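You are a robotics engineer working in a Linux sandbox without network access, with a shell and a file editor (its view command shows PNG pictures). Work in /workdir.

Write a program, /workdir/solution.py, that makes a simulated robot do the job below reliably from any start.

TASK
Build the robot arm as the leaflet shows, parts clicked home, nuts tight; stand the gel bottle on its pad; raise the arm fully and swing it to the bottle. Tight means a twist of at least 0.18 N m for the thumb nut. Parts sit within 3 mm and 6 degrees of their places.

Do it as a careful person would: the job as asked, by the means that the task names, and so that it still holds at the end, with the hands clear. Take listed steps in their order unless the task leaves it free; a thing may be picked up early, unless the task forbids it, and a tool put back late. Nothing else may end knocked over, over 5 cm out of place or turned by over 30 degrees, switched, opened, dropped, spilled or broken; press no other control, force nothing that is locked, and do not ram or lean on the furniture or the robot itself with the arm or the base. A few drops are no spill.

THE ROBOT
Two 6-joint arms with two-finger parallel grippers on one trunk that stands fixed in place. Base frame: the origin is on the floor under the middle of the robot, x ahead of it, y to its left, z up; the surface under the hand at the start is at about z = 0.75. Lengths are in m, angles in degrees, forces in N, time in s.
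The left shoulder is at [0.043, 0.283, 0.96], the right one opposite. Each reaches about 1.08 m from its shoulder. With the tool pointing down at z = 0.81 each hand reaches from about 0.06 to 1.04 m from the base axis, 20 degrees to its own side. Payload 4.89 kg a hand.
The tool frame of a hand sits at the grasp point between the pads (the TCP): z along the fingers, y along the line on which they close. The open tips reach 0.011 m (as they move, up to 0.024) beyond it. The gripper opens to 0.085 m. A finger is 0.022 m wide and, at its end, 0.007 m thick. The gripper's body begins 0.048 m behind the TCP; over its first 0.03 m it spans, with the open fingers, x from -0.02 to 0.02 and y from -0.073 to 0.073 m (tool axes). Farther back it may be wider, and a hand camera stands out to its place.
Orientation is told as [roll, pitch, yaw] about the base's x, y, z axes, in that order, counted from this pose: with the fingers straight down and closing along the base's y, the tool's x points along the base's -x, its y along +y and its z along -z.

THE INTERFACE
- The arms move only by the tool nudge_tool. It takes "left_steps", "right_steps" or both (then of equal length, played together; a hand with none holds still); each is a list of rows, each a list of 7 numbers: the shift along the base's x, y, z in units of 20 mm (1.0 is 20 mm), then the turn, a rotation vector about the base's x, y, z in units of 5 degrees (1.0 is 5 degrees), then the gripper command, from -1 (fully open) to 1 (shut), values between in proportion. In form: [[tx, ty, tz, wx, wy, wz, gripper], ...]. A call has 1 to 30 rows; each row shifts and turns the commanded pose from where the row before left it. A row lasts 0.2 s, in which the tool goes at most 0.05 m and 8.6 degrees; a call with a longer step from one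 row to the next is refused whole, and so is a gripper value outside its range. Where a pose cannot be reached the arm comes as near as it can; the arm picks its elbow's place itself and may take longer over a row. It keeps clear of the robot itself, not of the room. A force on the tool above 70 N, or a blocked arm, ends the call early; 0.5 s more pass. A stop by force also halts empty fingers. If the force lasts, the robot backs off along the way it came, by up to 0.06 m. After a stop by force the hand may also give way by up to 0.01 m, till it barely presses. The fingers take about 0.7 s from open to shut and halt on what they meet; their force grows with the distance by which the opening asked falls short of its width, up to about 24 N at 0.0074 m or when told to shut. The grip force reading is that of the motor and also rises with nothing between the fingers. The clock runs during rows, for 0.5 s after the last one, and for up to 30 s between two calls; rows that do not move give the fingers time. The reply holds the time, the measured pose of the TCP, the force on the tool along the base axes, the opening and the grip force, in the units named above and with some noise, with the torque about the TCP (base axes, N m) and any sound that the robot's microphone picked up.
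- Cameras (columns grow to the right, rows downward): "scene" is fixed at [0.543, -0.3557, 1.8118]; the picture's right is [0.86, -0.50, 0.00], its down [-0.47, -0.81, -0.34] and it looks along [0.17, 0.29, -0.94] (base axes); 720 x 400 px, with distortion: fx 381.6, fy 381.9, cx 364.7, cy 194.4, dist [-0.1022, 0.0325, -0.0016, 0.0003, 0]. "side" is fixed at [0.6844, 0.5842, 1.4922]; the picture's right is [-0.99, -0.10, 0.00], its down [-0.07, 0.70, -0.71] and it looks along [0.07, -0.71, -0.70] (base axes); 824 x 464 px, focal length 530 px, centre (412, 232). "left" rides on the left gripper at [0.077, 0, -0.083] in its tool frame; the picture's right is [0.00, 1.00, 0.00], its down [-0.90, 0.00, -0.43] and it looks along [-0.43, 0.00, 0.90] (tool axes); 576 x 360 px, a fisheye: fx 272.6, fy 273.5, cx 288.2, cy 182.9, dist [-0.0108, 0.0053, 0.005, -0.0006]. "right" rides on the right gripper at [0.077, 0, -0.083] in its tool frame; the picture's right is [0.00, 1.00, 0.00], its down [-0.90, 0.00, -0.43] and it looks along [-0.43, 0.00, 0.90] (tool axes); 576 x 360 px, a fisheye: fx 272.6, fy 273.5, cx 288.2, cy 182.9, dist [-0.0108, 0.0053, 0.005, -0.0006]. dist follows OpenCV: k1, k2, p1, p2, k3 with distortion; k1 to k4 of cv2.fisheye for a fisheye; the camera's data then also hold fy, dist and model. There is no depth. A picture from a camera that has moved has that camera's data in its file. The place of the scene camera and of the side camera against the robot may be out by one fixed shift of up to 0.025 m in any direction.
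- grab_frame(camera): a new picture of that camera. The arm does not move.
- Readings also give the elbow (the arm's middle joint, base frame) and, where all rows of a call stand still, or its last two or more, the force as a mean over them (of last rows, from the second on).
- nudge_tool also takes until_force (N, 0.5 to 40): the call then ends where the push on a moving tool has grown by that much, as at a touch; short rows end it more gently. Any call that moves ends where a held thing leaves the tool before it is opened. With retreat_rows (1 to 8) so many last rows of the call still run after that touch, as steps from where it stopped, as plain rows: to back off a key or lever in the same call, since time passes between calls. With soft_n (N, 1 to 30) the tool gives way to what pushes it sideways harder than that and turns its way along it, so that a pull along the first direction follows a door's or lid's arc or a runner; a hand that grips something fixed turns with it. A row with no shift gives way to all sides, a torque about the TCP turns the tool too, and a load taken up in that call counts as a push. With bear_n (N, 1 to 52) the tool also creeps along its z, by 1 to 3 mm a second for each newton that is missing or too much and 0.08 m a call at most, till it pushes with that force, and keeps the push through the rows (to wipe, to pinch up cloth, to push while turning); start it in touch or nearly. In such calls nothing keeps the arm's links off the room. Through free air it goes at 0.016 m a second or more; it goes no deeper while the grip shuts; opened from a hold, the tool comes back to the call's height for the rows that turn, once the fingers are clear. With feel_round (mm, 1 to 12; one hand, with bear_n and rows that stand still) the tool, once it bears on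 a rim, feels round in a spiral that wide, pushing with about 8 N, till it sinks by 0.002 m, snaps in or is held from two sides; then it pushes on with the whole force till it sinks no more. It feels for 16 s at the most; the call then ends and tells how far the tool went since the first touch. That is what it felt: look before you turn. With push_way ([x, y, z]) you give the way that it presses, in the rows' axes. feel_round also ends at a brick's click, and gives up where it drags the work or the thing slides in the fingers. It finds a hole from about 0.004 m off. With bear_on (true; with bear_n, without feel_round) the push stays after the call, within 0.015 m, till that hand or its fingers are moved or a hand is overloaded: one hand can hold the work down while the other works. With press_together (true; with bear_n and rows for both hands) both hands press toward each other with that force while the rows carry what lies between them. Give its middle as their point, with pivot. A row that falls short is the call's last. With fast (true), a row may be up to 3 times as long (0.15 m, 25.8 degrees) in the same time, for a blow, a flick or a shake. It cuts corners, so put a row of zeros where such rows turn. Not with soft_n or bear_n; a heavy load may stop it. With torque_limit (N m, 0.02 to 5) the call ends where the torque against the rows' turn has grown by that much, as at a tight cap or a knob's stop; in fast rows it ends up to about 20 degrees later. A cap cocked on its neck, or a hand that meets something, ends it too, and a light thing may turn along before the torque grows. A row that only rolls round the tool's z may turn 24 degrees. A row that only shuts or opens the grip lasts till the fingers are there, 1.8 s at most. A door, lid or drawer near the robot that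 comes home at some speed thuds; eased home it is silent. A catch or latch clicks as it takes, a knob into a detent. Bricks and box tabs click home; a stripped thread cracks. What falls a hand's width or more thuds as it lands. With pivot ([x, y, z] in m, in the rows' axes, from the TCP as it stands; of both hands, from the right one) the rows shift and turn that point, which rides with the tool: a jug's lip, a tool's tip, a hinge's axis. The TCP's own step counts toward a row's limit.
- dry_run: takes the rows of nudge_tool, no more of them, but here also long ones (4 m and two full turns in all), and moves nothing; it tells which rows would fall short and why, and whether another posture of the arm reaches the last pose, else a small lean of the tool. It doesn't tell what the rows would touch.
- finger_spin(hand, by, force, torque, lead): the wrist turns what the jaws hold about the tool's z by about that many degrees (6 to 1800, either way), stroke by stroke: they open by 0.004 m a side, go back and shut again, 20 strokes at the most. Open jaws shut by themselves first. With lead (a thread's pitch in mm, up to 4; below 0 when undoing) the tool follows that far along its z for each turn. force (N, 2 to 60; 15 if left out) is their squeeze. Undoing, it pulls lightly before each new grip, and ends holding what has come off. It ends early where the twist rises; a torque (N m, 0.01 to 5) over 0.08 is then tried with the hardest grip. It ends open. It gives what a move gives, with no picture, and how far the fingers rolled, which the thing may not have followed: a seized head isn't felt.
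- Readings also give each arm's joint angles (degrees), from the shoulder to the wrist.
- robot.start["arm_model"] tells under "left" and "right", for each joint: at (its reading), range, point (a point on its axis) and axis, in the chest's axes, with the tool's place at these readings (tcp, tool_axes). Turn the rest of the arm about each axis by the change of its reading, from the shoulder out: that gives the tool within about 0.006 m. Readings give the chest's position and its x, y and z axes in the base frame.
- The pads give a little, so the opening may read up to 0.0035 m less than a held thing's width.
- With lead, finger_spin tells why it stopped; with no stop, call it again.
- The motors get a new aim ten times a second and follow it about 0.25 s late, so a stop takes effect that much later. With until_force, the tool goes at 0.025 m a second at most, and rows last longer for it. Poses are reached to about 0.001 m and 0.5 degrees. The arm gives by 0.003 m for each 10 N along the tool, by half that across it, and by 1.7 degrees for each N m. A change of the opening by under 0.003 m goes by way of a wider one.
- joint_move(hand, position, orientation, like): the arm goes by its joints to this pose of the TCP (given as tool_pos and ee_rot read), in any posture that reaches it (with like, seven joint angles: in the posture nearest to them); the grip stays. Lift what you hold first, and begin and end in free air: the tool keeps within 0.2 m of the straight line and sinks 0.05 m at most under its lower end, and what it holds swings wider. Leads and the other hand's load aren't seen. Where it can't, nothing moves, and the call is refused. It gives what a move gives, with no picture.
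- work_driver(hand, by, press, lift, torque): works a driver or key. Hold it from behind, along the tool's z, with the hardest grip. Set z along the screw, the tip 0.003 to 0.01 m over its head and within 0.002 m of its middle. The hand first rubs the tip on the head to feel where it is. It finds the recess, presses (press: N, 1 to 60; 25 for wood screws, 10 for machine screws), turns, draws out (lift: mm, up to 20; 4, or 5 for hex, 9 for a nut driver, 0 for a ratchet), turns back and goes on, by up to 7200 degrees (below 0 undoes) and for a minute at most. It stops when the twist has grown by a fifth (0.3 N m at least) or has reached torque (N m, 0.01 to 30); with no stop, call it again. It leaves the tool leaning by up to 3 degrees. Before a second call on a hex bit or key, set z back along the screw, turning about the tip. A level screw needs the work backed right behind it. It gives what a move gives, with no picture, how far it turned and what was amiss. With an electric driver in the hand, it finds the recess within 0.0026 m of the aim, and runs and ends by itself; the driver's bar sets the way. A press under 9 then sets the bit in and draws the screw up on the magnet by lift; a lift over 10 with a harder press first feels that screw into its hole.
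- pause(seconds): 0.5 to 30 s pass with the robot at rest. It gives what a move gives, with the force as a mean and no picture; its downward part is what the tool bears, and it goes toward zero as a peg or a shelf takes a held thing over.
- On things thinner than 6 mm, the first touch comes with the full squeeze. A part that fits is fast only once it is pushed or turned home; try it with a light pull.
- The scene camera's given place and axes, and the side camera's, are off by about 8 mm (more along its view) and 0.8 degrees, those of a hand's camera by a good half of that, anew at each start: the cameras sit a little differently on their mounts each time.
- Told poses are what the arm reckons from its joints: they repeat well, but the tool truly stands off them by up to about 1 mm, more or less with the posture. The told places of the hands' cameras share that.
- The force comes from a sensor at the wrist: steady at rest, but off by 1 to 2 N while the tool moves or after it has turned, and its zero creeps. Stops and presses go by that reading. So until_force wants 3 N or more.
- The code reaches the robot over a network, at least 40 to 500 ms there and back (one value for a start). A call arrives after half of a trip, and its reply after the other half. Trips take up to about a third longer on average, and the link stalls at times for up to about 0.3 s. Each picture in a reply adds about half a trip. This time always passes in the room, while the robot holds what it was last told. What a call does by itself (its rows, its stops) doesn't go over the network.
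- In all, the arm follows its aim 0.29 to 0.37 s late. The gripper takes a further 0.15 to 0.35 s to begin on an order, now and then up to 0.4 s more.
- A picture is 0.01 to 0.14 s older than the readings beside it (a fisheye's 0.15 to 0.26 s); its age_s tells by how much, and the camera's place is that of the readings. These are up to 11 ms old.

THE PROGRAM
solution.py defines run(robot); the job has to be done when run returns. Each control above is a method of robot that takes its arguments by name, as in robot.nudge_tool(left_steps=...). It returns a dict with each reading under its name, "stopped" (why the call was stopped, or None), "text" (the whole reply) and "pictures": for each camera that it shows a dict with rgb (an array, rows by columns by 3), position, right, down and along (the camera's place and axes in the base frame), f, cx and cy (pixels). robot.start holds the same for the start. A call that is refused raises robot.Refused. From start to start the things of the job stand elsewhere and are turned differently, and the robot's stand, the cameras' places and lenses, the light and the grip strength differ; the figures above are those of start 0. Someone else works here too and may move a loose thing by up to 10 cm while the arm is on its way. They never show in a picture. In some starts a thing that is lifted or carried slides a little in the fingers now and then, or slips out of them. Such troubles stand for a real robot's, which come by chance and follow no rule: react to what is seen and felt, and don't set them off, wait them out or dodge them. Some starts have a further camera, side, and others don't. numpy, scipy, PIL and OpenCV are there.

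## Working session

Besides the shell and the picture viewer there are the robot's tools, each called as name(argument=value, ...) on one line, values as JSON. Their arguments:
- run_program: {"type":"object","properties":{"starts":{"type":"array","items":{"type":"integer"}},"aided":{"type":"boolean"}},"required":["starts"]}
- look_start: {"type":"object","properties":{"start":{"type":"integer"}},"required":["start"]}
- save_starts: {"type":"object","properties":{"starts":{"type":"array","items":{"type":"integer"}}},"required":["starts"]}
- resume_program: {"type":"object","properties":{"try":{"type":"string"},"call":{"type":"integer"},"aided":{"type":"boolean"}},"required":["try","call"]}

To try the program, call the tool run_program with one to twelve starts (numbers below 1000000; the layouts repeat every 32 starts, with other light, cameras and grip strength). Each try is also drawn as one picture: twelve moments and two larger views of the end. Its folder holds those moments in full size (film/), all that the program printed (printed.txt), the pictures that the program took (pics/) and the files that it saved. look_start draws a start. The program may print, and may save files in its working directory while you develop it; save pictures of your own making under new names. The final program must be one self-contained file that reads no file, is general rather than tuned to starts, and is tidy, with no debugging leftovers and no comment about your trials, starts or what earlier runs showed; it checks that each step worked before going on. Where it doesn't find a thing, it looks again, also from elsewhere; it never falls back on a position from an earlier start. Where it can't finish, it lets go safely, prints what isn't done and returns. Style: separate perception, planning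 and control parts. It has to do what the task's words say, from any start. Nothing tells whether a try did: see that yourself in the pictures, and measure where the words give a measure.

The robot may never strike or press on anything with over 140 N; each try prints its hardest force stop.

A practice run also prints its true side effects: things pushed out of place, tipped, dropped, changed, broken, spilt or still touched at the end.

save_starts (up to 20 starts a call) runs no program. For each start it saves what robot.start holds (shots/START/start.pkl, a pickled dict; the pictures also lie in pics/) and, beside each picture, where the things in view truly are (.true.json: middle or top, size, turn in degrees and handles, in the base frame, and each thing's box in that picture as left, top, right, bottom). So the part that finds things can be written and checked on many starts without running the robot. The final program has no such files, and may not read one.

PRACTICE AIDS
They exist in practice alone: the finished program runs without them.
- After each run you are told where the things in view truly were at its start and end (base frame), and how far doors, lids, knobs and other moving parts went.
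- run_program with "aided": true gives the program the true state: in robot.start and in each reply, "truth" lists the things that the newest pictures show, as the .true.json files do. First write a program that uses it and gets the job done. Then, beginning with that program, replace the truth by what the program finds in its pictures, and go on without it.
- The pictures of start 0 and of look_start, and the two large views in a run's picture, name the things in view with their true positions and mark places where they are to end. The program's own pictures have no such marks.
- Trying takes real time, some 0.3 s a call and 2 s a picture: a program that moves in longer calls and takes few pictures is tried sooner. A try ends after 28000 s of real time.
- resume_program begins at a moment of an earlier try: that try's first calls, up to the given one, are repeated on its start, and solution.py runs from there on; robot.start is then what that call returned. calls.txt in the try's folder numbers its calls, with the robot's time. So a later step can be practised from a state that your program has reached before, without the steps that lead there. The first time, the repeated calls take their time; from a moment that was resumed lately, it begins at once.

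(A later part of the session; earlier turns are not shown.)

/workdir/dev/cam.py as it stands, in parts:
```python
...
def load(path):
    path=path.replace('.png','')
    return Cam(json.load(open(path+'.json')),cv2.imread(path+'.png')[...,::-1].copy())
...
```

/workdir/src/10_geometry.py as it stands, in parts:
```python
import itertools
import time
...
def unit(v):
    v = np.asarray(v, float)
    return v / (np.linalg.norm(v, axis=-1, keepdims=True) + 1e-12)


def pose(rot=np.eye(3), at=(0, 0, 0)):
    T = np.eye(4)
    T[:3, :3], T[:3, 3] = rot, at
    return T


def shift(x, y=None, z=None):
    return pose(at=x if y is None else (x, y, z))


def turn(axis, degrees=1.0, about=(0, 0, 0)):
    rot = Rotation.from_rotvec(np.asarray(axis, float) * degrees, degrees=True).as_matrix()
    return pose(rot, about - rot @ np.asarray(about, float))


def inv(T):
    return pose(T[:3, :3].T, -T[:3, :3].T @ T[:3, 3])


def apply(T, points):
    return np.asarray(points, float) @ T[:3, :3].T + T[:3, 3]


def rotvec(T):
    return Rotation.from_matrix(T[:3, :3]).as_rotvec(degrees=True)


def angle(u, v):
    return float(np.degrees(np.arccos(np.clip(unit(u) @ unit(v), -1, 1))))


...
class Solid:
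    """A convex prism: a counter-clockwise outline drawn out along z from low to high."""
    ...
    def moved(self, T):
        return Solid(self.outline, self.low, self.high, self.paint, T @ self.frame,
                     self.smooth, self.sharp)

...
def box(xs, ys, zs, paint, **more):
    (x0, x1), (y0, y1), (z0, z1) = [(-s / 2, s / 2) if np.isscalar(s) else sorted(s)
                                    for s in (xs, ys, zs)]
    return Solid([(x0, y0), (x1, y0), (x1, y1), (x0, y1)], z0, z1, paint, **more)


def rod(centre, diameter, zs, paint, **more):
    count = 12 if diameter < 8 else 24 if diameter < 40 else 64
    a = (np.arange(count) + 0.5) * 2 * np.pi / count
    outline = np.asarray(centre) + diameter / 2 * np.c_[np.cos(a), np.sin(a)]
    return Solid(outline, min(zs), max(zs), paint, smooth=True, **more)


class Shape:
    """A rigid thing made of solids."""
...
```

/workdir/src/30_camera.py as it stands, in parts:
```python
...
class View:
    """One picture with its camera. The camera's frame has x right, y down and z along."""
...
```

View /workdir/tmp/a.png

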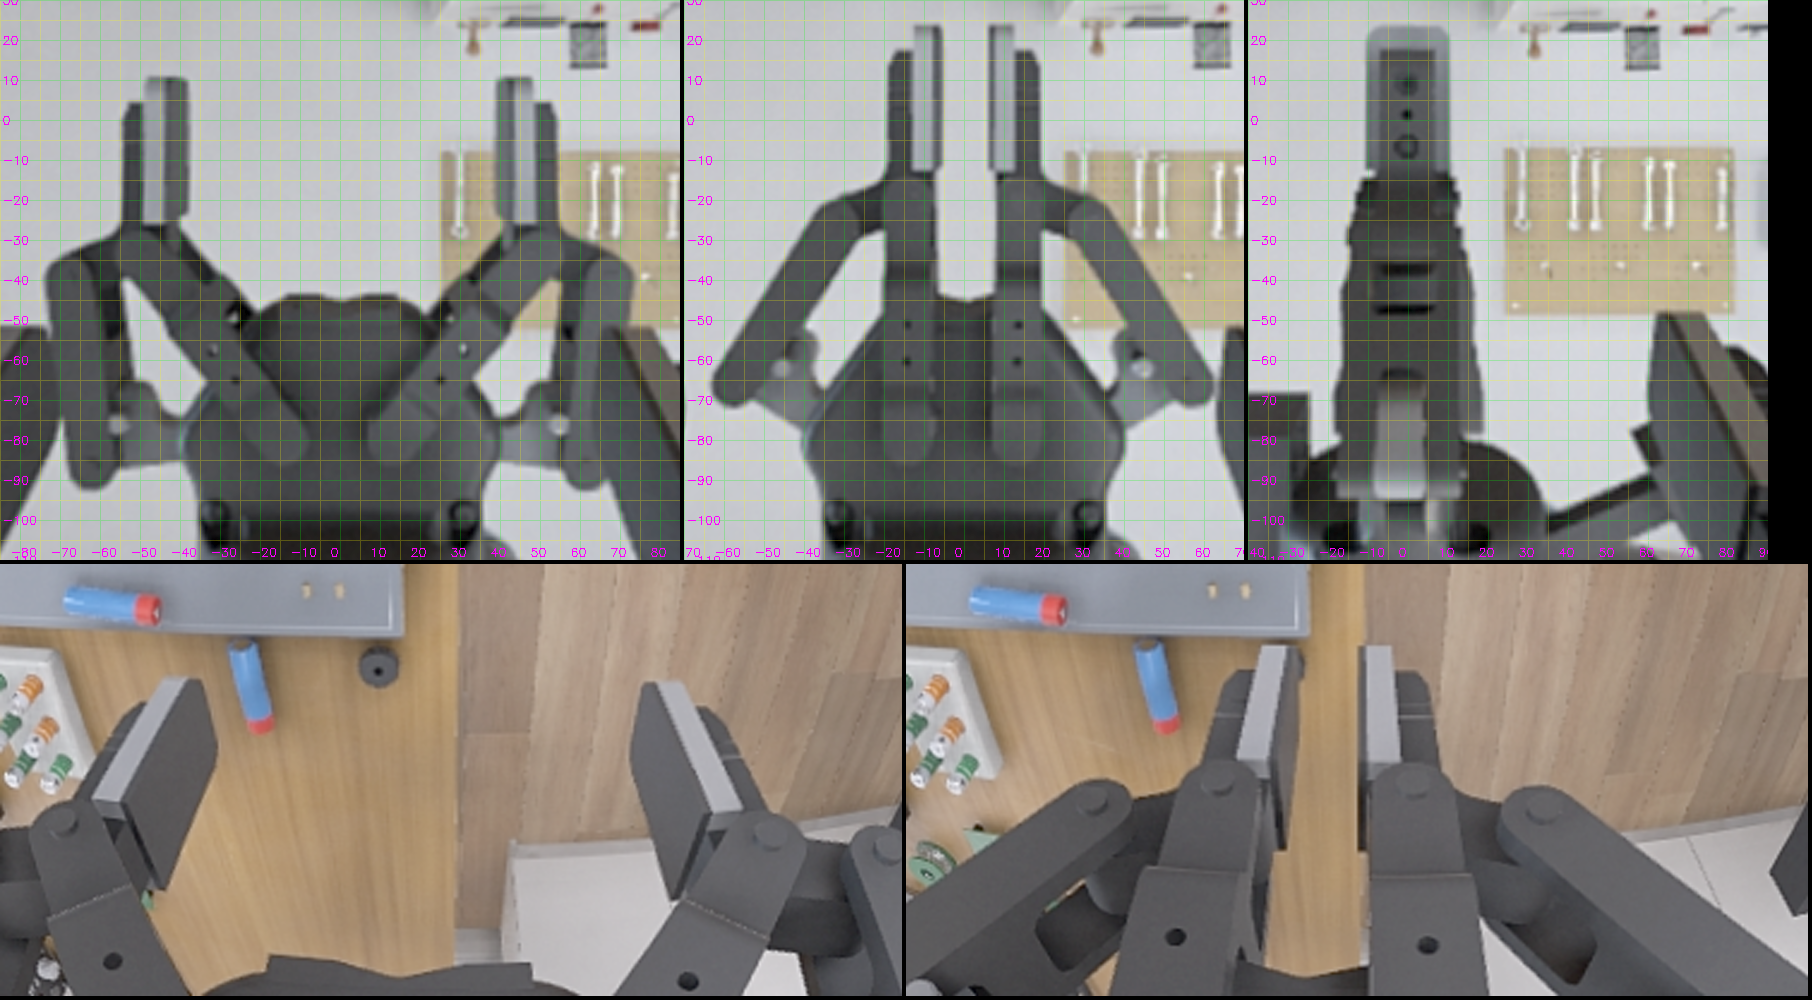

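```bash
cd /workdir
cat > src/20_models.py <<'E'


# --------------------------------------------------------------------------------------
# What is known beforehand: the kit's shapes, the leaflet's places and the gripper.
# A part's frame lies under its middle and is parallel to the base's once it is fitted.
# --------------------------------------------------------------------------------------

TABLE = 750.0
BOARD_TOP = 10.0
PLATE_TOP = 12.0
ARM_TOP = 67.5
FOREARM_TOP = ARM_TOP + 11.5
BLOCK_TOP = FOREARM_TOP + 12.7
PIVOT = np.array([-100.0, 37.0, 60.0])
PAD = np.array([128.3, -64.5, PLATE_TOP])
STUDS, STUD_TOP = (-44.0, 8.0), 91.5
RAISED, SWUNG = 25.0, 24.0

UPRIGHT = np.eye(4)
ALONG_X = turn(Y, 90)
ALONG_Y = turn(X, 90)


def _plate_solids():
    solids = [box(338.5, 188.5, (0, PLATE_TOP), "plate", sharp=0.15),
              rod(PAD[:2], 56.7, (PLATE_TOP, PLATE_TOP + 0.1), "orange"),
              rod(PAD[:2], 48.5, (PLATE_TOP, PLATE_TOP + 0.2), "cream"),
              Solid([(34, -8.4), (37.1, -24.6), (50.3, -14.1)], 12, 12.1, "cream"),
              box((71.2, 84.8), (18.5, 55.5), (PLATE_TOP, ARM_TOP), "teal"),
              box((71.2, 84.8), (18.5, 21.2), (ARM_TOP, 72), "teal", sharp=0.5),
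              box((71.2, 84.8), (52.8, 55.5), (ARM_TOP, 72), "teal", sharp=0.5)]
    for cell in (-117, -43):
        for x in (cell - 22, cell + 22):
            xs = (x - 2.8, x + 2.8)
            solids += [box(xs, (-74.6, -55.4), (PLATE_TOP, 15.5), None, sharp=0.5),
                       box(xs, (-77.2, -74.6), (PLATE_TOP, 25), None, sharp=0.5),
                       box(xs, (-55.4, -52.8), (PLATE_TOP, 25), None, sharp=0.5)]
        for x, paint in ((cell - 34.5, None), (cell + 34.7, "red")):
            solids.append(box((x - 1.1, x + 1.1), (-70.8, -59.2), (PLATE_TOP, 27), paint))
    return solids


def _turntable_solids():
    cheek = [(-26, 21), (26, 21), (18, 64), (14, 72), (8, 76), (-8, 76), (-14, 72), (-18, 64)]
    across = shift(*PIVOT[:2], 0) @ ALONG_Y
    solids = [rod(PIVOT[:2], 111.5, (PLATE_TOP, 21.2), "teal")]
    for s in (-1, 1):
        solids += [Solid(cheek, *sorted((s * 16.8, s * 22.4)), "teal", across, sharp=0.4),
                   rod((0, PIVOT[2]), 15.7, (s * 22.4, s * 24.6), None, frame=across),
                   rod((PIVOT[0] + 9 * s, 77.5), 5.2, (21.2, 29), "cream")]
    return solids


def _upper_arm_solids():
    y = PIVOT[1]
    solids = [box((-155.3, 21.5), (y - 15.8, y + 15.8), (53, ARM_TOP), "cream")]
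    solids += [rod((x, y), 5, (ARM_TOP, 75), "cream", sharp=0.3) for x in (-148.5, -134.5)]
    solids += [rod((x, y), 5.5, (ARM_TOP, STUD_TOP), None) for x in STUDS]
    solids += [box((-73.9, 16.5), (57.8, 62.2), (s * 15.7, s * 15.9), "orange",
                   frame=shift(0, y, 0) @ ALONG_Y) for s in (-1, 1)]
    return solids


def _board_solids():
    solids = [box(560, 300, (0, BOARD_TOP), "mat")]
    solids += [box((x - 4, x + 4), (-123, -87), (BOARD_TOP, 17), None) for x in (112, 224)]
    solids += [box((x - 4, x + 4), (y - 2, y + 2), (BOARD_TOP, 15), None)
               for x in (-245, -205, -155, -115) for y in (-115.5, -94.5)]
    return solids


PLATE, TURNTABLE, UPPER_ARM = _plate_solids(), _turntable_solids(), _upper_arm_solids()
BASE = Shape(PLATE + TURNTABLE + UPPER_ARM, 3.0, 12.0)
BOARD = Shape(_board_solids(), 8.0, 25.0)


def swing_pose(swung):
    return turn(Z, -swung, PIVOT)


def arm_pose(raised, swung):
    return swing_pose(swung) @ turn(Y, -raised, PIVOT)


def tip_reach(gap):
    """How far the fingertips stand out beyond the TCP at this opening."""
    return np.sqrt(57.5 ** 2 - (gap / 2 - 5.5) ** 2) - 33


@functools.lru_cache(None)
def gripper_shape(gap):
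    """The hand in its tool frame. The first two solids are the pads."""
    half, tip = gap / 2, tip_reach(gap)
    sideways = pose(np.array([Y, Z, X]).T)

    def bar(start, end, width, depth):
        run = unit(np.subtract(end, start)) * width / 2
        side = np.array([-run[1], run[0]])
        ends = [start - side - run / 2, end - side + run / 2, end + run,
                end + side + run / 2, start + side - run / 2]
        return Solid(ends, -depth / 2, depth / 2, None, sideways, sharp=0)

    crank = np.radians(39 - 46 * gap / 85)
    knee = np.array([30.6 + 31.7 * np.cos(crank), -83.5 + 31.7 * np.sin(crank)])
    joint, knuckle = np.array([half + 7, tip - 44]), np.array([half + 25.5, tip - 50])
    pad = [(-11, 37.5), (-11, 3), (-8, 0), (8, 0), (11, 3), (11, 37.5)]
    finger = [Solid(pad, half, half + 6.6, None, shift(0, 0, tip) @ turn(X, -90)),
              box(14, (half + 6.6, half + 13), (tip - 38, tip - 6.5), None, sharp=0),
              bar(np.array([13.2, -77.5]), joint, 13, 35), bar(joint, knuckle, 13, 22),
              bar(knee, knuckle, 13, 28), bar(np.array([30.6, -83.5]), knee, 14, 14)]
    solids = [s.moved(turn(Z, a)) for s in finger for a in (0, 180)]
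    palm = [(-40, -85), (40, -85), (40, -75), (21, -44), (-21, -44), (-40, -75)]
    solids += [Solid(palm, -16, 16, None, sideways, sharp=0),
               rod((0, 0), 78, (-150, -80), None, sharp=0)]
    return Shape(solids)


HAND_CAMERA = pose(np.array([Y, [-0.902, 0, -0.4317], [-0.4317, 0, 0.902]]).T, (77, 0, -83))
E
sed -i 's/^import itertools/import functools\nimport itertools/' src/10_geometry.py
cat > src/60_arm.py <<'E'


# --------------------------------------------------------------------------------------
# Planning: what an arm reaches
# --------------------------------------------------------------------------------------

DOWN = pose(np.diag([-1.0, 1.0, -1.0]))


class Arm:
    """The geometry of one arm in its elbow-up posture."""

    UPPER, LOWER, WRIST, TOOL, OFFSET = 425.0, 392.0, 100.0, 242.0, 134.0
    ROLL_LIMIT = 168.0

    def __init__(self, start, side):
        self.side = side
        self.sign = 1 if side == "left" else -1
        chest = np.array(start["chest position"]) * 1000
        self.shoulder = chest + np.array(start["arm_model"][side]["point"][0]) * 1000
        self.rest = shift(430, self.sign * 560, 1120) @ DOWN

    def _wrist(self, at, z):
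        """The arm's stretch, its sideways axis, the wrist's axis and its first joint's place."""
        centre = at - self.TOOL * z - self.shoulder
        radius = max(np.hypot(*centre[:2]), self.OFFSET + 1)
        bearing = np.arctan2(centre[1], centre[0]) + self.sign * np.arcsin(self.OFFSET / radius)
        ahead = np.array([np.cos(bearing), np.sin(bearing), 0])
        across = np.array([-ahead[1], ahead[0], 0])
        axis = unit(np.cross(z, across))
        joint = centre - self.WRIST * axis
        return np.hypot(joint @ ahead, joint[2]), across, axis, joint + self.shoulder

    def roll(self, T):
        axis = self._wrist(T[:3, 3], T[:3, 2])[2]
        return np.degrees(np.arctan2(T[:3, 1] @ axis, T[:3, 1] @ np.cross(axis, T[:3, 2])))

    def tool_pose(self, at, z, roll):
        axis = self._wrist(at, z)[2]
        y = np.cos(np.radians(roll)) * np.cross(axis, z) + np.sin(np.radians(roll)) * axis
        return pose(np.array([np.cross(y, z), y, z]).T, at)

    def slack(self, T):
        """By how many mm the arm could stretch further; negative where it can't take the pose."""
        stretch, across, _, joint = self._wrist(T[:3, 3], T[:3, 2])
        awkward = (abs(self.roll(T)) > self.ROLL_LIMIT or abs(T[:3, 2] @ across) > 0.9
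                   or stretch < 260 or joint[2] < TABLE + 130)
        return -1000.0 if awkward else self.UPPER + self.LOWER - 2 - stretch

    def drawn_in(self, T, slack=12.0):
        """The pose, moved toward the shoulder till the arm has that much slack."""
        at, z, roll = T[:3, 3].copy(), T[:3, 2], self.roll(T)
        for _ in range(4):
            excess = self._wrist(at, z)[0] - (self.UPPER + self.LOWER - 2 - slack)
            if excess > 0:
                at[:2] -= unit((at - self.TOOL * z - self.shoulder)[:2]) * excess * 1.05
        return self.tool_pose(at, z, roll)

    def path(self, A, B, step, step_angle=8.0):
        """Poses from A to B in even steps; the last joint turns the way that its range allows."""
        first, last = self.roll(A), self.roll(B)
        swivel = abs(last - first) + angle(A[:3, 2], B[:3, 2])
        count = int(np.ceil(max(np.linalg.norm(B[:3, 3] - A[:3, 3]) / step,
                                swivel / step_angle, 1)))
        return [self.tool_pose(A[:3, 3] + s * (B[:3, 3] - A[:3, 3]),
                               unit(A[:3, 2] + s * (B[:3, 2] - A[:3, 2])),
                               first + s * (last - first))
                for s in np.arange(1, count + 1) / count]

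    def look_pose(self, target, distance, bearing, slant):
        """The tool's pose that shows the target a little above the fingers in the picture."""
        aim = turn(Z, bearing) @ turn(Y, -slant)
        eye = np.asarray(target, float) + distance * aim[:3, 2]
        camera = shift(eye) @ aim @ turn(Y, -9) @ pose(np.array([Y, X, -Z]).T)
        return camera @ inv(HAND_CAMERA)
E
cat > src/70_control.py <<'E'


# --------------------------------------------------------------------------------------
# Control
# --------------------------------------------------------------------------------------

class Hand:
    """One hand: its latest readings and the calls that move it."""

    def __init__(self, robot, side):
        self.robot, self.side = robot, side
        self.arm = Arm(robot.start, side)
        self.mount = np.eye(4)
        self.opening = 85.0
        self.read(robot.start)

    def read(self, reply):
        def value(name):
            return np.array(reply[f"{self.side}_{name}"], float)

        rot = Rotation.from_euler("xyz", value("ee_rot"), degrees=True).as_matrix()
        self.pose = pose(rot, value("tool_pos") * 1000) @ DOWN
        self.gap = float(value("finger_gap")) * 1000
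        self.force, self.torque = value("ft_force"), value("wrist_torque")
        self.stopped, self.text = reply["stopped"], reply["text"]

    def rows(self, poses):
        rows, last = [], self.pose
        for T in poses:
            rows.append([*((T[:3, 3] - last[:3, 3]) / 20), *(rotvec(T @ inv(last)) / 5),
                         1 - 2 * self.opening / 85])
            last = T
        return [[float(v) for v in row] for row in rows]

    def follow(self, poses, rest=0, **options):
        """Goes through the poses, one a row. False if the robot ended the move early."""
        rows = self.rows(poses + [poses[-1] if poses else self.pose] * rest)
        calls = -(-len(rows) // 30)
        for chunk in np.array_split(np.array(rows), calls):
            self.read(self.robot.nudge_tool(**{f"{self.side}_steps": chunk.tolist()}, **options))
            if self.stopped:
                return False
        return True

    def move(self, *goals, step=40.0, rest=1, **options):
        poses = [self.pose]
        for goal in goals:
            poses += self.arm.path(poses[-1], goal, step)
        return self.follow(poses[1:], rest, **options)

    def look(self):
        picture = self.robot.grab_frame(camera=self.side)["pictures"][self.side]
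        view = View(picture, self.mount)
        view.screens = [(gripper_shape(round(self.gap, 1)), self.pose, 1.0)]
        return view
E
cat > solution.py <<'E'
import sys; sys.path.insert(0,'/workdir/dev')
from lib import *
def run(robot):
    t0=time.time()
    L,R=Hand(robot,'left'),Hand(robot,'right'); out=[]; truth={}
    def shot(h,tag):
        o=robot.grab_frame(camera=h.side)
        for t in o['truth']: truth[(t['name'],round(t['centre'][0],2),round(t['centre'][1],2))]=t
        p=dict(o['pictures'][h.side]); out.append(dict(side=h.side,tag=tag,pose=h.pose,gap=h.gap,pic=p))
    for x,yl,yr in ((550,50,-480),(550,280,-200),(740,280,-200),(880,280,-250),(860,80,-480),(720,50,-480)):
        a=L.arm.path(L.pose,L.arm.drawn_in(shift(x,yl,1000)@DOWN),40); b=R.arm.path(R.pose,R.arm.drawn_in(shift(x,yr,1000)@DOWN),40)
        n=max(len(a),len(b))+1; a+=[a[-1]]*(n-len(a)); b+=[b[-1]]*(n-len(b))
        o=robot.nudge_tool(left_steps=L.rows(a),right_steps=R.rows(b)); L.read(o); R.read(o)
        if o['stopped']: print(o['stopped'])
        shot(L,'survey'); shot(R,'survey')
    b=[t for t in truth.values() if t['name']=='arm base'][0]
    c=np.array(b['centre'])*1000
    R.move(R.arm.rest)
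    for h in (L,R):
        for bearing,slant in ((80,25),(0,40),(-85,35)):
            T=h.arm.drawn_in(h.arm.look_pose(c+[0,40*h.arm.sign,0],240,bearing,slant))
            h.move(T); shot(h,'cal')
        h.move(h.arm.rest)
    pickle.dump((out,list(truth.values())),open('data.pkl','wb'))
    print(t0%10000,time.time()-t0)
E
python3 -c "
import sys; sys.path.insert(0,'dev')
from lib import *
d=pickle.load(open('shots/0/start.pkl','rb')); a=Arm(d,'left')
T=a.look_pose((800,0,780),200,30,20); print(T, apply(inv(T@HAND_CAMERA),(800,0,780)),a.roll(T),a.slack(T)); print(a.tool_pose(T[:3,3],T[:3,2],a.roll(T))); print(gripper_shape(20).low,gripper_shape(20).high,len(BASE.edges),len(BASE.patches))
"
```

```text
[[ -0.864  -0.5     0.052 811.617]
 [ -0.499   0.866   0.03    6.707]
 [ -0.06    0.     -0.998 889.687]
 [  0.      0.      0.      1.   ]] [  0.    -31.286 197.532] -50.525883981457234 56.32431396490745
[[ -0.864  -0.5     0.052 811.617]
 [ -0.499   0.866   0.03    6.707]
 [ -0.06   -0.     -0.998 889.687]
 [  0.      0.      0.      1.   ]]
[ -38.953  -65.807 -150.   ] [38.953 65.807 24.324] 3027 1432
```

```bash
cd /workdir; ls; ls src dev runs tmp; cat solution.py
```

```text
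dev
pics
runs
shots
solution.py
src
start0
tmp
dev:
__pycache__
ba.py
ba2.py
cam.py
hand.py
kin.py
lib.py
mont.py
ov.py

runs:
002_start3
004_start19
005_start19
006_start19
007_start28
008_start17
009_start17

src:
10_geometry.py
20_models.py
30_camera.py
40_edges.py
60_arm.py
70_control.py

tmp:
M008.pkl
a.png
base_fit.pkl
cal_007_right.npy
cams_007_right.pkl
cams_008_left.pkl
cams_008_right.pkl
l.txt
lay.py
lay2.py
leaf.py
m_scene0.png
m_scene1.png
m_side0.png
m_side1.png
mbase.py
mparts.py
ortho.py
t.py
import sys; sys.path.insert(0,'/workdir/dev')
from lib import *
def run(robot):
    t0=time.time()
    L,R=Hand(robot,'left'),Hand(robot,'right'); out=[]; truth={}
    def shot(h,tag):
        o=robot.grab_frame(camera=h.side)
        for t in o['truth']: truth[(t['name'],round(t['centre'][0],2),round(t['centre'][1],2))]=t
        p=dict(o['pictures'][h.side]); out.append(dict(side=h.side,tag=tag,pose=h.pose,gap=h.gap,pic=p))
    for x,yl,yr in ((550,50,-480),(550,280,-200),(740,280,-200),(880,280,-250),(860,80,-480),(720,50,-480)):
        a=L.arm.path(L.pose,L.arm.drawn_in(shift(x,yl,1000)@DOWN),40); b=R.arm.path(R.pose,R.arm.drawn_in(shift(x,yr,1000)@DOWN),40)
        n=max(len(a),len(b))+1; a+=[a[-1]]*(n-len(a)); b+=[b[-1]]*(n-len(b))
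        o=robot.nudge_tool(left_steps=L.rows(a),right_steps=R.rows(b)); L.read(o); R.read(o)
        if o['stopped']: print(o['stopped'])
        shot(L,'survey'); shot(R,'survey')
    b=[t for t in truth.values() if t['name']=='arm base'][0]
    c=np.array(b['centre'])*1000
    R.move(R.arm.rest)
    for h in (L,R):
        for bearing,slant in ((80,25),(0,40),(-85,35)):
            T=h.arm.drawn_in(h.arm.look_pose(c+[0,40*h.arm.sign,0],240,bearing,slant))
            h.move(T); shot(h,'cal')
        h.move(h.arm.rest)
    pickle.dump((out,list(truth.values())),open('data.pkl','wb'))
    print(t0%10000,time.time()-t0)
```

```bash
cd /workdir; cat src/10_geometry.py src/20_models.py src/30_camera.py
```

```text
import functools
import itertools
import time
from dataclasses import dataclass, field

import cv2
import numpy as np
from scipy.spatial.transform import Rotation

# --------------------------------------------------------------------------------------
# Geometry. Lengths are in mm, angles in degrees, poses are 4 x 4 matrices.
# --------------------------------------------------------------------------------------

X, Y, Z = np.eye(3)


def unit(v):
    v = np.asarray(v, float)
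    return v / (np.linalg.norm(v, axis=-1, keepdims=True) + 1e-12)


def pose(rot=np.eye(3), at=(0, 0, 0)):
    T = np.eye(4)
    T[:3, :3], T[:3, 3] = rot, at
    return T


def shift(x, y=None, z=None):
    return pose(at=x if y is None else (x, y, z))


def turn(axis, degrees=1.0, about=(0, 0, 0)):
    rot = Rotation.from_rotvec(np.asarray(axis, float) * degrees, degrees=True).as_matrix()
    return pose(rot, about - rot @ np.asarray(about, float))


def inv(T):
    return pose(T[:3, :3].T, -T[:3, :3].T @ T[:3, 3])


def apply(T, points):
    return np.asarray(points, float) @ T[:3, :3].T + T[:3, 3]


def rotvec(T):
    return Rotation.from_matrix(T[:3, :3]).as_rotvec(degrees=True)


def angle(u, v):
    return float(np.degrees(np.arccos(np.clip(unit(u) @ unit(v), -1, 1))))


def heading(T):
    return float(np.degrees(np.arctan2(T[1, 0], T[0, 0])))


def twist(step):
    """The pose for three shifts and a rotation vector."""
    return shift(step[:3]) @ turn(step[3:])


def untwist(T):
    return np.r_[T[:3, 3], rotvec(T)]


def blend(A, B, share):
    """The pose that lies this share of the way from A to B."""
    rot = turn(rotvec(B @ inv(A)), share)[:3, :3] @ A[:3, :3]
    return pose(rot, A[:3, 3] + share * (B[:3, 3] - A[:3, 3]))


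class Solid:
    """A convex prism: a counter-clockwise outline drawn out along z from low to high."""

    def __init__(self, outline, low, high, paint, frame=np.eye(4), smooth=False, sharp=1.0):
        self.outline, self.low, self.high = np.asarray(outline, float), low, high
        self.paint, self.frame, self.smooth, self.sharp = paint, frame, smooth, sharp
        self.runs = np.roll(self.outline, -1, 0) - self.outline
        self.sides = unit(np.cross(np.c_[self.runs, np.zeros(len(self.runs))], Z))
        normals = np.vstack([self.sides, Z, -Z]) @ frame[:3, :3].T
        offsets = np.r_[np.sum(self.sides[:, :2] * self.outline, 1), high, -low]
        self.planes = np.c_[normals, offsets + normals @ frame[:3, 3]]
        self.corners = apply(frame, [[*p, z] for p in self.outline for z in (low, high)])

    def moved(self, T):
        return Solid(self.outline, self.low, self.high, self.paint, T @ self.frame,
                     self.smooth, self.sharp)

    def edges(self, spacing):
        """Rows of point, direction, the two faces' normals and whether the faces blend."""
        rows = []
        for i, (p, run, side) in enumerate(zip(self.outline, self.runs, self.sides)):
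            along = unit([*run, 0])
            for s in _spread(np.linalg.norm(run), spacing, 0 if self.smooth else 1):
                rows.append([*(p + along[:2] * s), self.high, *along, *side, *Z, 0])
                if self.high - self.low > 0.5:
                    rows.append([*(p + along[:2] * s), self.low, *along, *side, *-Z, 0])
            if self.high - self.low > 2.5:
                for s in _spread(self.high - self.low, spacing, 1):
                    rows.append([*p, self.low + s, *Z, *side, *self.sides[i - 1], self.smooth])
        rows = np.array(rows)
        rows[:, :12] = (rows[:, :12].reshape(-1, 3) @ self.frame[:3, :3].T).reshape(-1, 12)
        rows[:, :3] += self.frame[:3, 3]
        return rows

    def patches(self, spacing):
        """Rows of point, normal and area that tile the surface."""
        rows = []
        lengths = np.linalg.norm(self.runs, axis=1)
        ends = np.cumsum(lengths)
        heights = _spread(self.high - self.low, spacing)
        if self.smooth:
            walk = _spread(ends[-1], min(spacing, ends[-1] / 6))
            walk = [(s, ends[-1] / len(walk)) for s in walk]
        else:
            walk = [(end - s, length / len(_spread(length, spacing)))
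                    for end, length in zip(ends, lengths) for s in _spread(length, spacing)]
        for s, width in walk:
            i = np.searchsorted(ends, s)
            p = self.outline[i] + self.runs[i] * (1 - (ends[i] - s) / lengths[i])
            area = width * (self.high - self.low) / len(heights)
            rows += [[*p, self.low + h, *self.sides[i], area] for h in heights]
        low, high = self.outline.min(0), self.outline.max(0)
        grid = low + np.array(list(itertools.product(*[_spread(d, spacing) for d in high - low])))
        grid = grid[np.all(grid @ self.sides[:, :2].T
                           <= np.sum(self.sides[:, :2] * self.outline, 1) + 1e-6, 1)]
        area = cv2.contourArea(self.outline.astype(np.float32)) / max(len(grid), 1)
        rows += [[*p, z, *n, area] for p in grid for z, n in ((self.high, Z), (self.low, -Z))]
        rows = np.array(rows)
        rows[:, :3] = apply(self.frame, rows[:, :3])
        rows[:, 3:6] = rows[:, 3:6] @ self.frame[:3, :3].T
        return rows


def _spread(length, spacing, margin=0.0):
    margin = min(margin, length / 4)
    count = max(1, round((length - 2 * margin) / spacing))
    return margin + (np.arange(count) + 0.5) * (length - 2 * margin) / count


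def box(xs, ys, zs, paint, **more):
    (x0, x1), (y0, y1), (z0, z1) = [(-s / 2, s / 2) if np.isscalar(s) else sorted(s)
                                    for s in (xs, ys, zs)]
    return Solid([(x0, y0), (x1, y0), (x1, y1), (x0, y1)], z0, z1, paint, **more)


def rod(centre, diameter, zs, paint, **more):
    count = 12 if diameter < 8 else 24 if diameter < 40 else 64
    a = (np.arange(count) + 0.5) * 2 * np.pi / count
    outline = np.asarray(centre) + diameter / 2 * np.c_[np.cos(a), np.sin(a)]
    return Solid(outline, min(zs), max(zs), paint, smooth=True, **more)


class Shape:
    """A rigid thing made of solids."""

    def __init__(self, solids, edge_spacing=2.0, patch_spacing=4.0):
        self.solids = solids
        self.edge_spacing, self.patch_spacing = edge_spacing, patch_spacing
        self.planes = np.vstack([s.planes for s in solids]).astype(np.float32)
        self.firsts = np.cumsum([0] + [len(s.planes) for s in solids[:-1]])
        self.corners = np.vstack([s.corners for s in solids])
        self.low, self.high = self.corners.min(0), self.corners.max(0)
        self.middle = (self.low + self.high) / 2
        self.radius = np.linalg.norm(self.corners - self.middle, axis=1).max()
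        self._edges = self._patches = None

    @property
    def edges(self):
        """As Solid.edges, with the solid's sharpness in a further column."""
        if self._edges is None:
            rows = [np.pad(s.edges(self.edge_spacing), ((0, 0), (0, 1)), constant_values=s.sharp)
                    for s in self.solids if s.sharp]
            rows = np.vstack(rows)
            self._edges = rows[self.distance(rows[:, :3]) > -0.3]
        return self._edges

    @property
    def patches(self):
        """As Solid.patches, the bare ones alone, with the solid's number in a further column."""
        if self._patches is None:
            rows = np.vstack([np.pad(s.patches(self.patch_spacing), ((0, 0), (0, 1)),
                                     constant_values=i) for i, s in enumerate(self.solids)])
            self._patches = rows[self.distance(rows[:, :3] + 0.03 * rows[:, 3:6]) > 0]
        return self._patches

    def distance(self, points):
        """How far points lie outside (near corners a little less); negative inside."""
        heights = self.planes[:, :3] @ np.asarray(points, np.float32).T - self.planes[:, 3:]
        return np.maximum.reduceat(heights, self.firsts).min(0)

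    def hides(self, points, eye, grown=-0.15):
        """Which points have this shape, grown by so much, between them and the eye."""
        start = (self.planes[:, :3] @ eye - self.planes[:, 3] - grown).astype(np.float32)[:, None]
        rate = self.planes[:, :3] @ (points - eye).T.astype(np.float32)
        rate[np.abs(rate) < 1e-6] = 1e-6
        at = -start / rate
        enters = np.maximum.reduceat(np.where(rate < 0, at, 0), self.firsts)
        leaves = np.minimum.reduceat(np.where(rate > 0, at, 1), self.firsts)
        return np.any(np.maximum(enters, 0) < np.minimum(leaves, 1), 0)


# --------------------------------------------------------------------------------------
# What is known beforehand: the kit's shapes, the leaflet's places and the gripper.
# A part's frame lies under its middle and is parallel to the base's once it is fitted.
# --------------------------------------------------------------------------------------

TABLE = 750.0
BOARD_TOP = 10.0
PLATE_TOP = 12.0
ARM_TOP = 67.5
FOREARM_TOP = ARM_TOP + 11.5
BLOCK_TOP = FOREARM_TOP + 12.7
PIVOT = np.array([-100.0, 37.0, 60.0])
PAD = np.array([128.3, -64.5, PLATE_TOP])
STUDS, STUD_TOP = (-44.0, 8.0), 91.5
RAISED, SWUNG = 25.0, 24.0

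UPRIGHT = np.eye(4)
ALONG_X = turn(Y, 90)
ALONG_Y = turn(X, 90)


def _plate_solids():
    solids = [box(338.5, 188.5, (0, PLATE_TOP), "plate", sharp=0.15),
              rod(PAD[:2], 56.7, (PLATE_TOP, PLATE_TOP + 0.1), "orange"),
              rod(PAD[:2], 48.5, (PLATE_TOP, PLATE_TOP + 0.2), "cream"),
              Solid([(34, -8.4), (37.1, -24.6), (50.3, -14.1)], 12, 12.1, "cream"),
              box((71.2, 84.8), (18.5, 55.5), (PLATE_TOP, ARM_TOP), "teal"),
              box((71.2, 84.8), (18.5, 21.2), (ARM_TOP, 72), "teal", sharp=0.5),
              box((71.2, 84.8), (52.8, 55.5), (ARM_TOP, 72), "teal", sharp=0.5)]
    for cell in (-117, -43):
        for x in (cell - 22, cell + 22):
            xs = (x - 2.8, x + 2.8)
            solids += [box(xs, (-74.6, -55.4), (PLATE_TOP, 15.5), None, sharp=0.5),
                       box(xs, (-77.2, -74.6), (PLATE_TOP, 25), None, sharp=0.5),
                       box(xs, (-55.4, -52.8), (PLATE_TOP, 25), None, sharp=0.5)]
        for x, paint in ((cell - 34.5, None), (cell + 34.7, "red")):
            solids.append(box((x - 1.1, x + 1.1), (-70.8, -59.2), (PLATE_TOP, 27), paint))
    return solids


def _turntable_solids():
    cheek = [(-26, 21), (26, 21), (18, 64), (14, 72), (8, 76), (-8, 76), (-14, 72), (-18, 64)]
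    across = shift(*PIVOT[:2], 0) @ ALONG_Y
    solids = [rod(PIVOT[:2], 111.5, (PLATE_TOP, 21.2), "teal")]
    for s in (-1, 1):
        solids += [Solid(cheek, *sorted((s * 16.8, s * 22.4)), "teal", across, sharp=0.4),
                   rod((0, PIVOT[2]), 15.7, (s * 22.4, s * 24.6), None, frame=across),
                   rod((PIVOT[0] + 9 * s, 77.5), 5.2, (21.2, 29), "cream")]
    return solids


def _upper_arm_solids():
    y = PIVOT[1]
    solids = [box((-155.3, 21.5), (y - 15.8, y + 15.8), (53, ARM_TOP), "cream")]
    solids += [rod((x, y), 5, (ARM_TOP, 75), "cream", sharp=0.3) for x in (-148.5, -134.5)]
    solids += [rod((x, y), 5.5, (ARM_TOP, STUD_TOP), None) for x in STUDS]
    solids += [box((-73.9, 16.5), (57.8, 62.2), (s * 15.7, s * 15.9), "orange",
                   frame=shift(0, y, 0) @ ALONG_Y) for s in (-1, 1)]
    return solids


def _board_solids():
    solids = [box(560, 300, (0, BOARD_TOP), "mat")]
    solids += [box((x - 4, x + 4), (-123, -87), (BOARD_TOP, 17), None) for x in (112, 224)]
    solids += [box((x - 4, x + 4), (y - 2, y + 2), (BOARD_TOP, 15), None)
               for x in (-245, -205, -155, -115) for y in (-115.5, -94.5)]
    return solids


PLATE, TURNTABLE, UPPER_ARM = _plate_solids(), _turntable_solids(), _upper_arm_solids()
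BASE = Shape(PLATE + TURNTABLE + UPPER_ARM, 3.0, 12.0)
BOARD = Shape(_board_solids(), 8.0, 25.0)


def swing_pose(swung):
    return turn(Z, -swung, PIVOT)


def arm_pose(raised, swung):
    return swing_pose(swung) @ turn(Y, -raised, PIVOT)


def tip_reach(gap):
    """How far the fingertips stand out beyond the TCP at this opening."""
    return np.sqrt(57.5 ** 2 - (gap / 2 - 5.5) ** 2) - 33


@functools.lru_cache(None)
def gripper_shape(gap):
    """The hand in its tool frame. The first two solids are the pads."""
    half, tip = gap / 2, tip_reach(gap)
    sideways = pose(np.array([Y, Z, X]).T)

    def bar(start, end, width, depth):
        run = unit(np.subtract(end, start)) * width / 2
        side = np.array([-run[1], run[0]])
        ends = [start - side - run / 2, end - side + run / 2, end + run,
                end + side + run / 2, start + side - run / 2]
        return Solid(ends, -depth / 2, depth / 2, None, sideways, sharp=0)

    crank = np.radians(39 - 46 * gap / 85)
    knee = np.array([30.6 + 31.7 * np.cos(crank), -83.5 + 31.7 * np.sin(crank)])
    joint, knuckle = np.array([half + 7, tip - 44]), np.array([half + 25.5, tip - 50])
    pad = [(-11, 37.5), (-11, 3), (-8, 0), (8, 0), (11, 3), (11, 37.5)]
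    finger = [Solid(pad, half, half + 6.6, None, shift(0, 0, tip) @ turn(X, -90)),
              box(14, (half + 6.6, half + 13), (tip - 38, tip - 6.5), None, sharp=0),
              bar(np.array([13.2, -77.5]), joint, 13, 35), bar(joint, knuckle, 13, 22),
              bar(knee, knuckle, 13, 28), bar(np.array([30.6, -83.5]), knee, 14, 14)]
    solids = [s.moved(turn(Z, a)) for s in finger for a in (0, 180)]
    palm = [(-40, -85), (40, -85), (40, -75), (21, -44), (-21, -44), (-40, -75)]
    solids += [Solid(palm, -16, 16, None, sideways, sharp=0),
               rod((0, 0), 78, (-150, -80), None, sharp=0)]
    return Shape(solids)


HAND_CAMERA = pose(np.array([Y, [-0.902, 0, -0.4317], [-0.4317, 0, 0.902]]).T, (77, 0, -83))


# --------------------------------------------------------------------------------------
# Perception: pictures
# --------------------------------------------------------------------------------------

class View:
    """One picture with its camera. The camera's frame has x right, y down and z along."""

    def __init__(self, picture, mount=np.eye(4)):
        u, _, vt = np.linalg.svd(np.array([picture[k] for k in ("right", "down", "along")]).T)
        self.told = pose(u @ vt, np.asarray(picture["position"]) * 1000)
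        self.pose = self.told @ mount
        self.focal = np.array([picture["f"], picture.get("fy", picture["f"])])
        self.centre = np.array([picture["cx"], picture["cy"]])
        self.dist = [float(k) for k in picture.get("dist", [0] * 5)]
        self.fisheye = picture.get("model") == "fisheye"
        self.rgb = np.asarray(picture["rgb"])
        self.tone = cv2.GaussianBlur(np.sqrt(self.rgb.astype(np.float32) + 8) * 16, (0, 0), 0.6)
        self.screens = []

    @property
    def eye(self):
        return self.pose[:3, 3]

    def project(self, points):
        local = (points - self.eye.astype(points.dtype)) @ self.pose[:3, :3].astype(points.dtype)
        x, y, z = local[..., 0], local[..., 1], local[..., 2]
        k = self.dist
        if self.fisheye:
            r = np.sqrt(x * x + y * y) + 1e-9
            t = np.minimum(np.arctan2(r, z), 1.5)
            s = t * t
            gain = t * (1 + s * (k[0] + s * (k[1] + s * (k[2] + s * k[3])))) / r
            a, b = x * gain, y * gain
        else:
            x, y = x / np.maximum(z, 1), y / np.maximum(z, 1)
            s = np.minimum(x * x + y * y, 2)
            gain = 1 + s * (k[0] + s * (k[1] + s * k[4]))
            a = x * gain + 2 * k[2] * x * y + k[3] * (s + 2 * x * x)
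            b = y * gain + 2 * k[3] * x * y + k[2] * (s + 2 * y * y)
        (fx, fy), (cx, cy) = self.focal.tolist(), self.centre.tolist()
        return np.stack([a * fx + cx, b * fy + cy], -1)

    def within(self, pixels, margin=3):
        height, width = self.rgb.shape[:2]
        u, v = pixels[..., 0], pixels[..., 1]
        inside = (u > margin) & (u < width - 1 - margin) & (v > margin) & (v < height - 1 - margin)
        if self.fisheye:
            inside &= np.hypot(u - self.centre[0], v - self.centre[1]) < 0.5 * width - margin
        return inside

    def sees(self, points, screens=()):
        """Which points are in the picture and behind neither the gripper nor the screens."""
        seen = self.within(self.project(points))
        for shape, T, grown in [*self.screens, *screens]:
            back = inv(T)
            ahead, eye = apply(back, points[seen]), apply(back, self.eye)
            rays = unit(ahead - eye)
            near = np.linalg.norm(np.cross(shape.middle - eye, rays), axis=1) < shape.radius + 2
            if near.any():
                seen[np.flatnonzero(seen)[near]] = ~shape.hides(ahead[near], eye, grown)
        return seen


def sample(image, pixels):
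    """The image's values at a two-dimensional array of pixel places."""
    pixels = np.asarray(pixels, np.float32)
    return cv2.remap(image, pixels[..., 0], pixels[..., 1], cv2.INTER_LINEAR,
                     borderMode=cv2.BORDER_REPLICATE)
```

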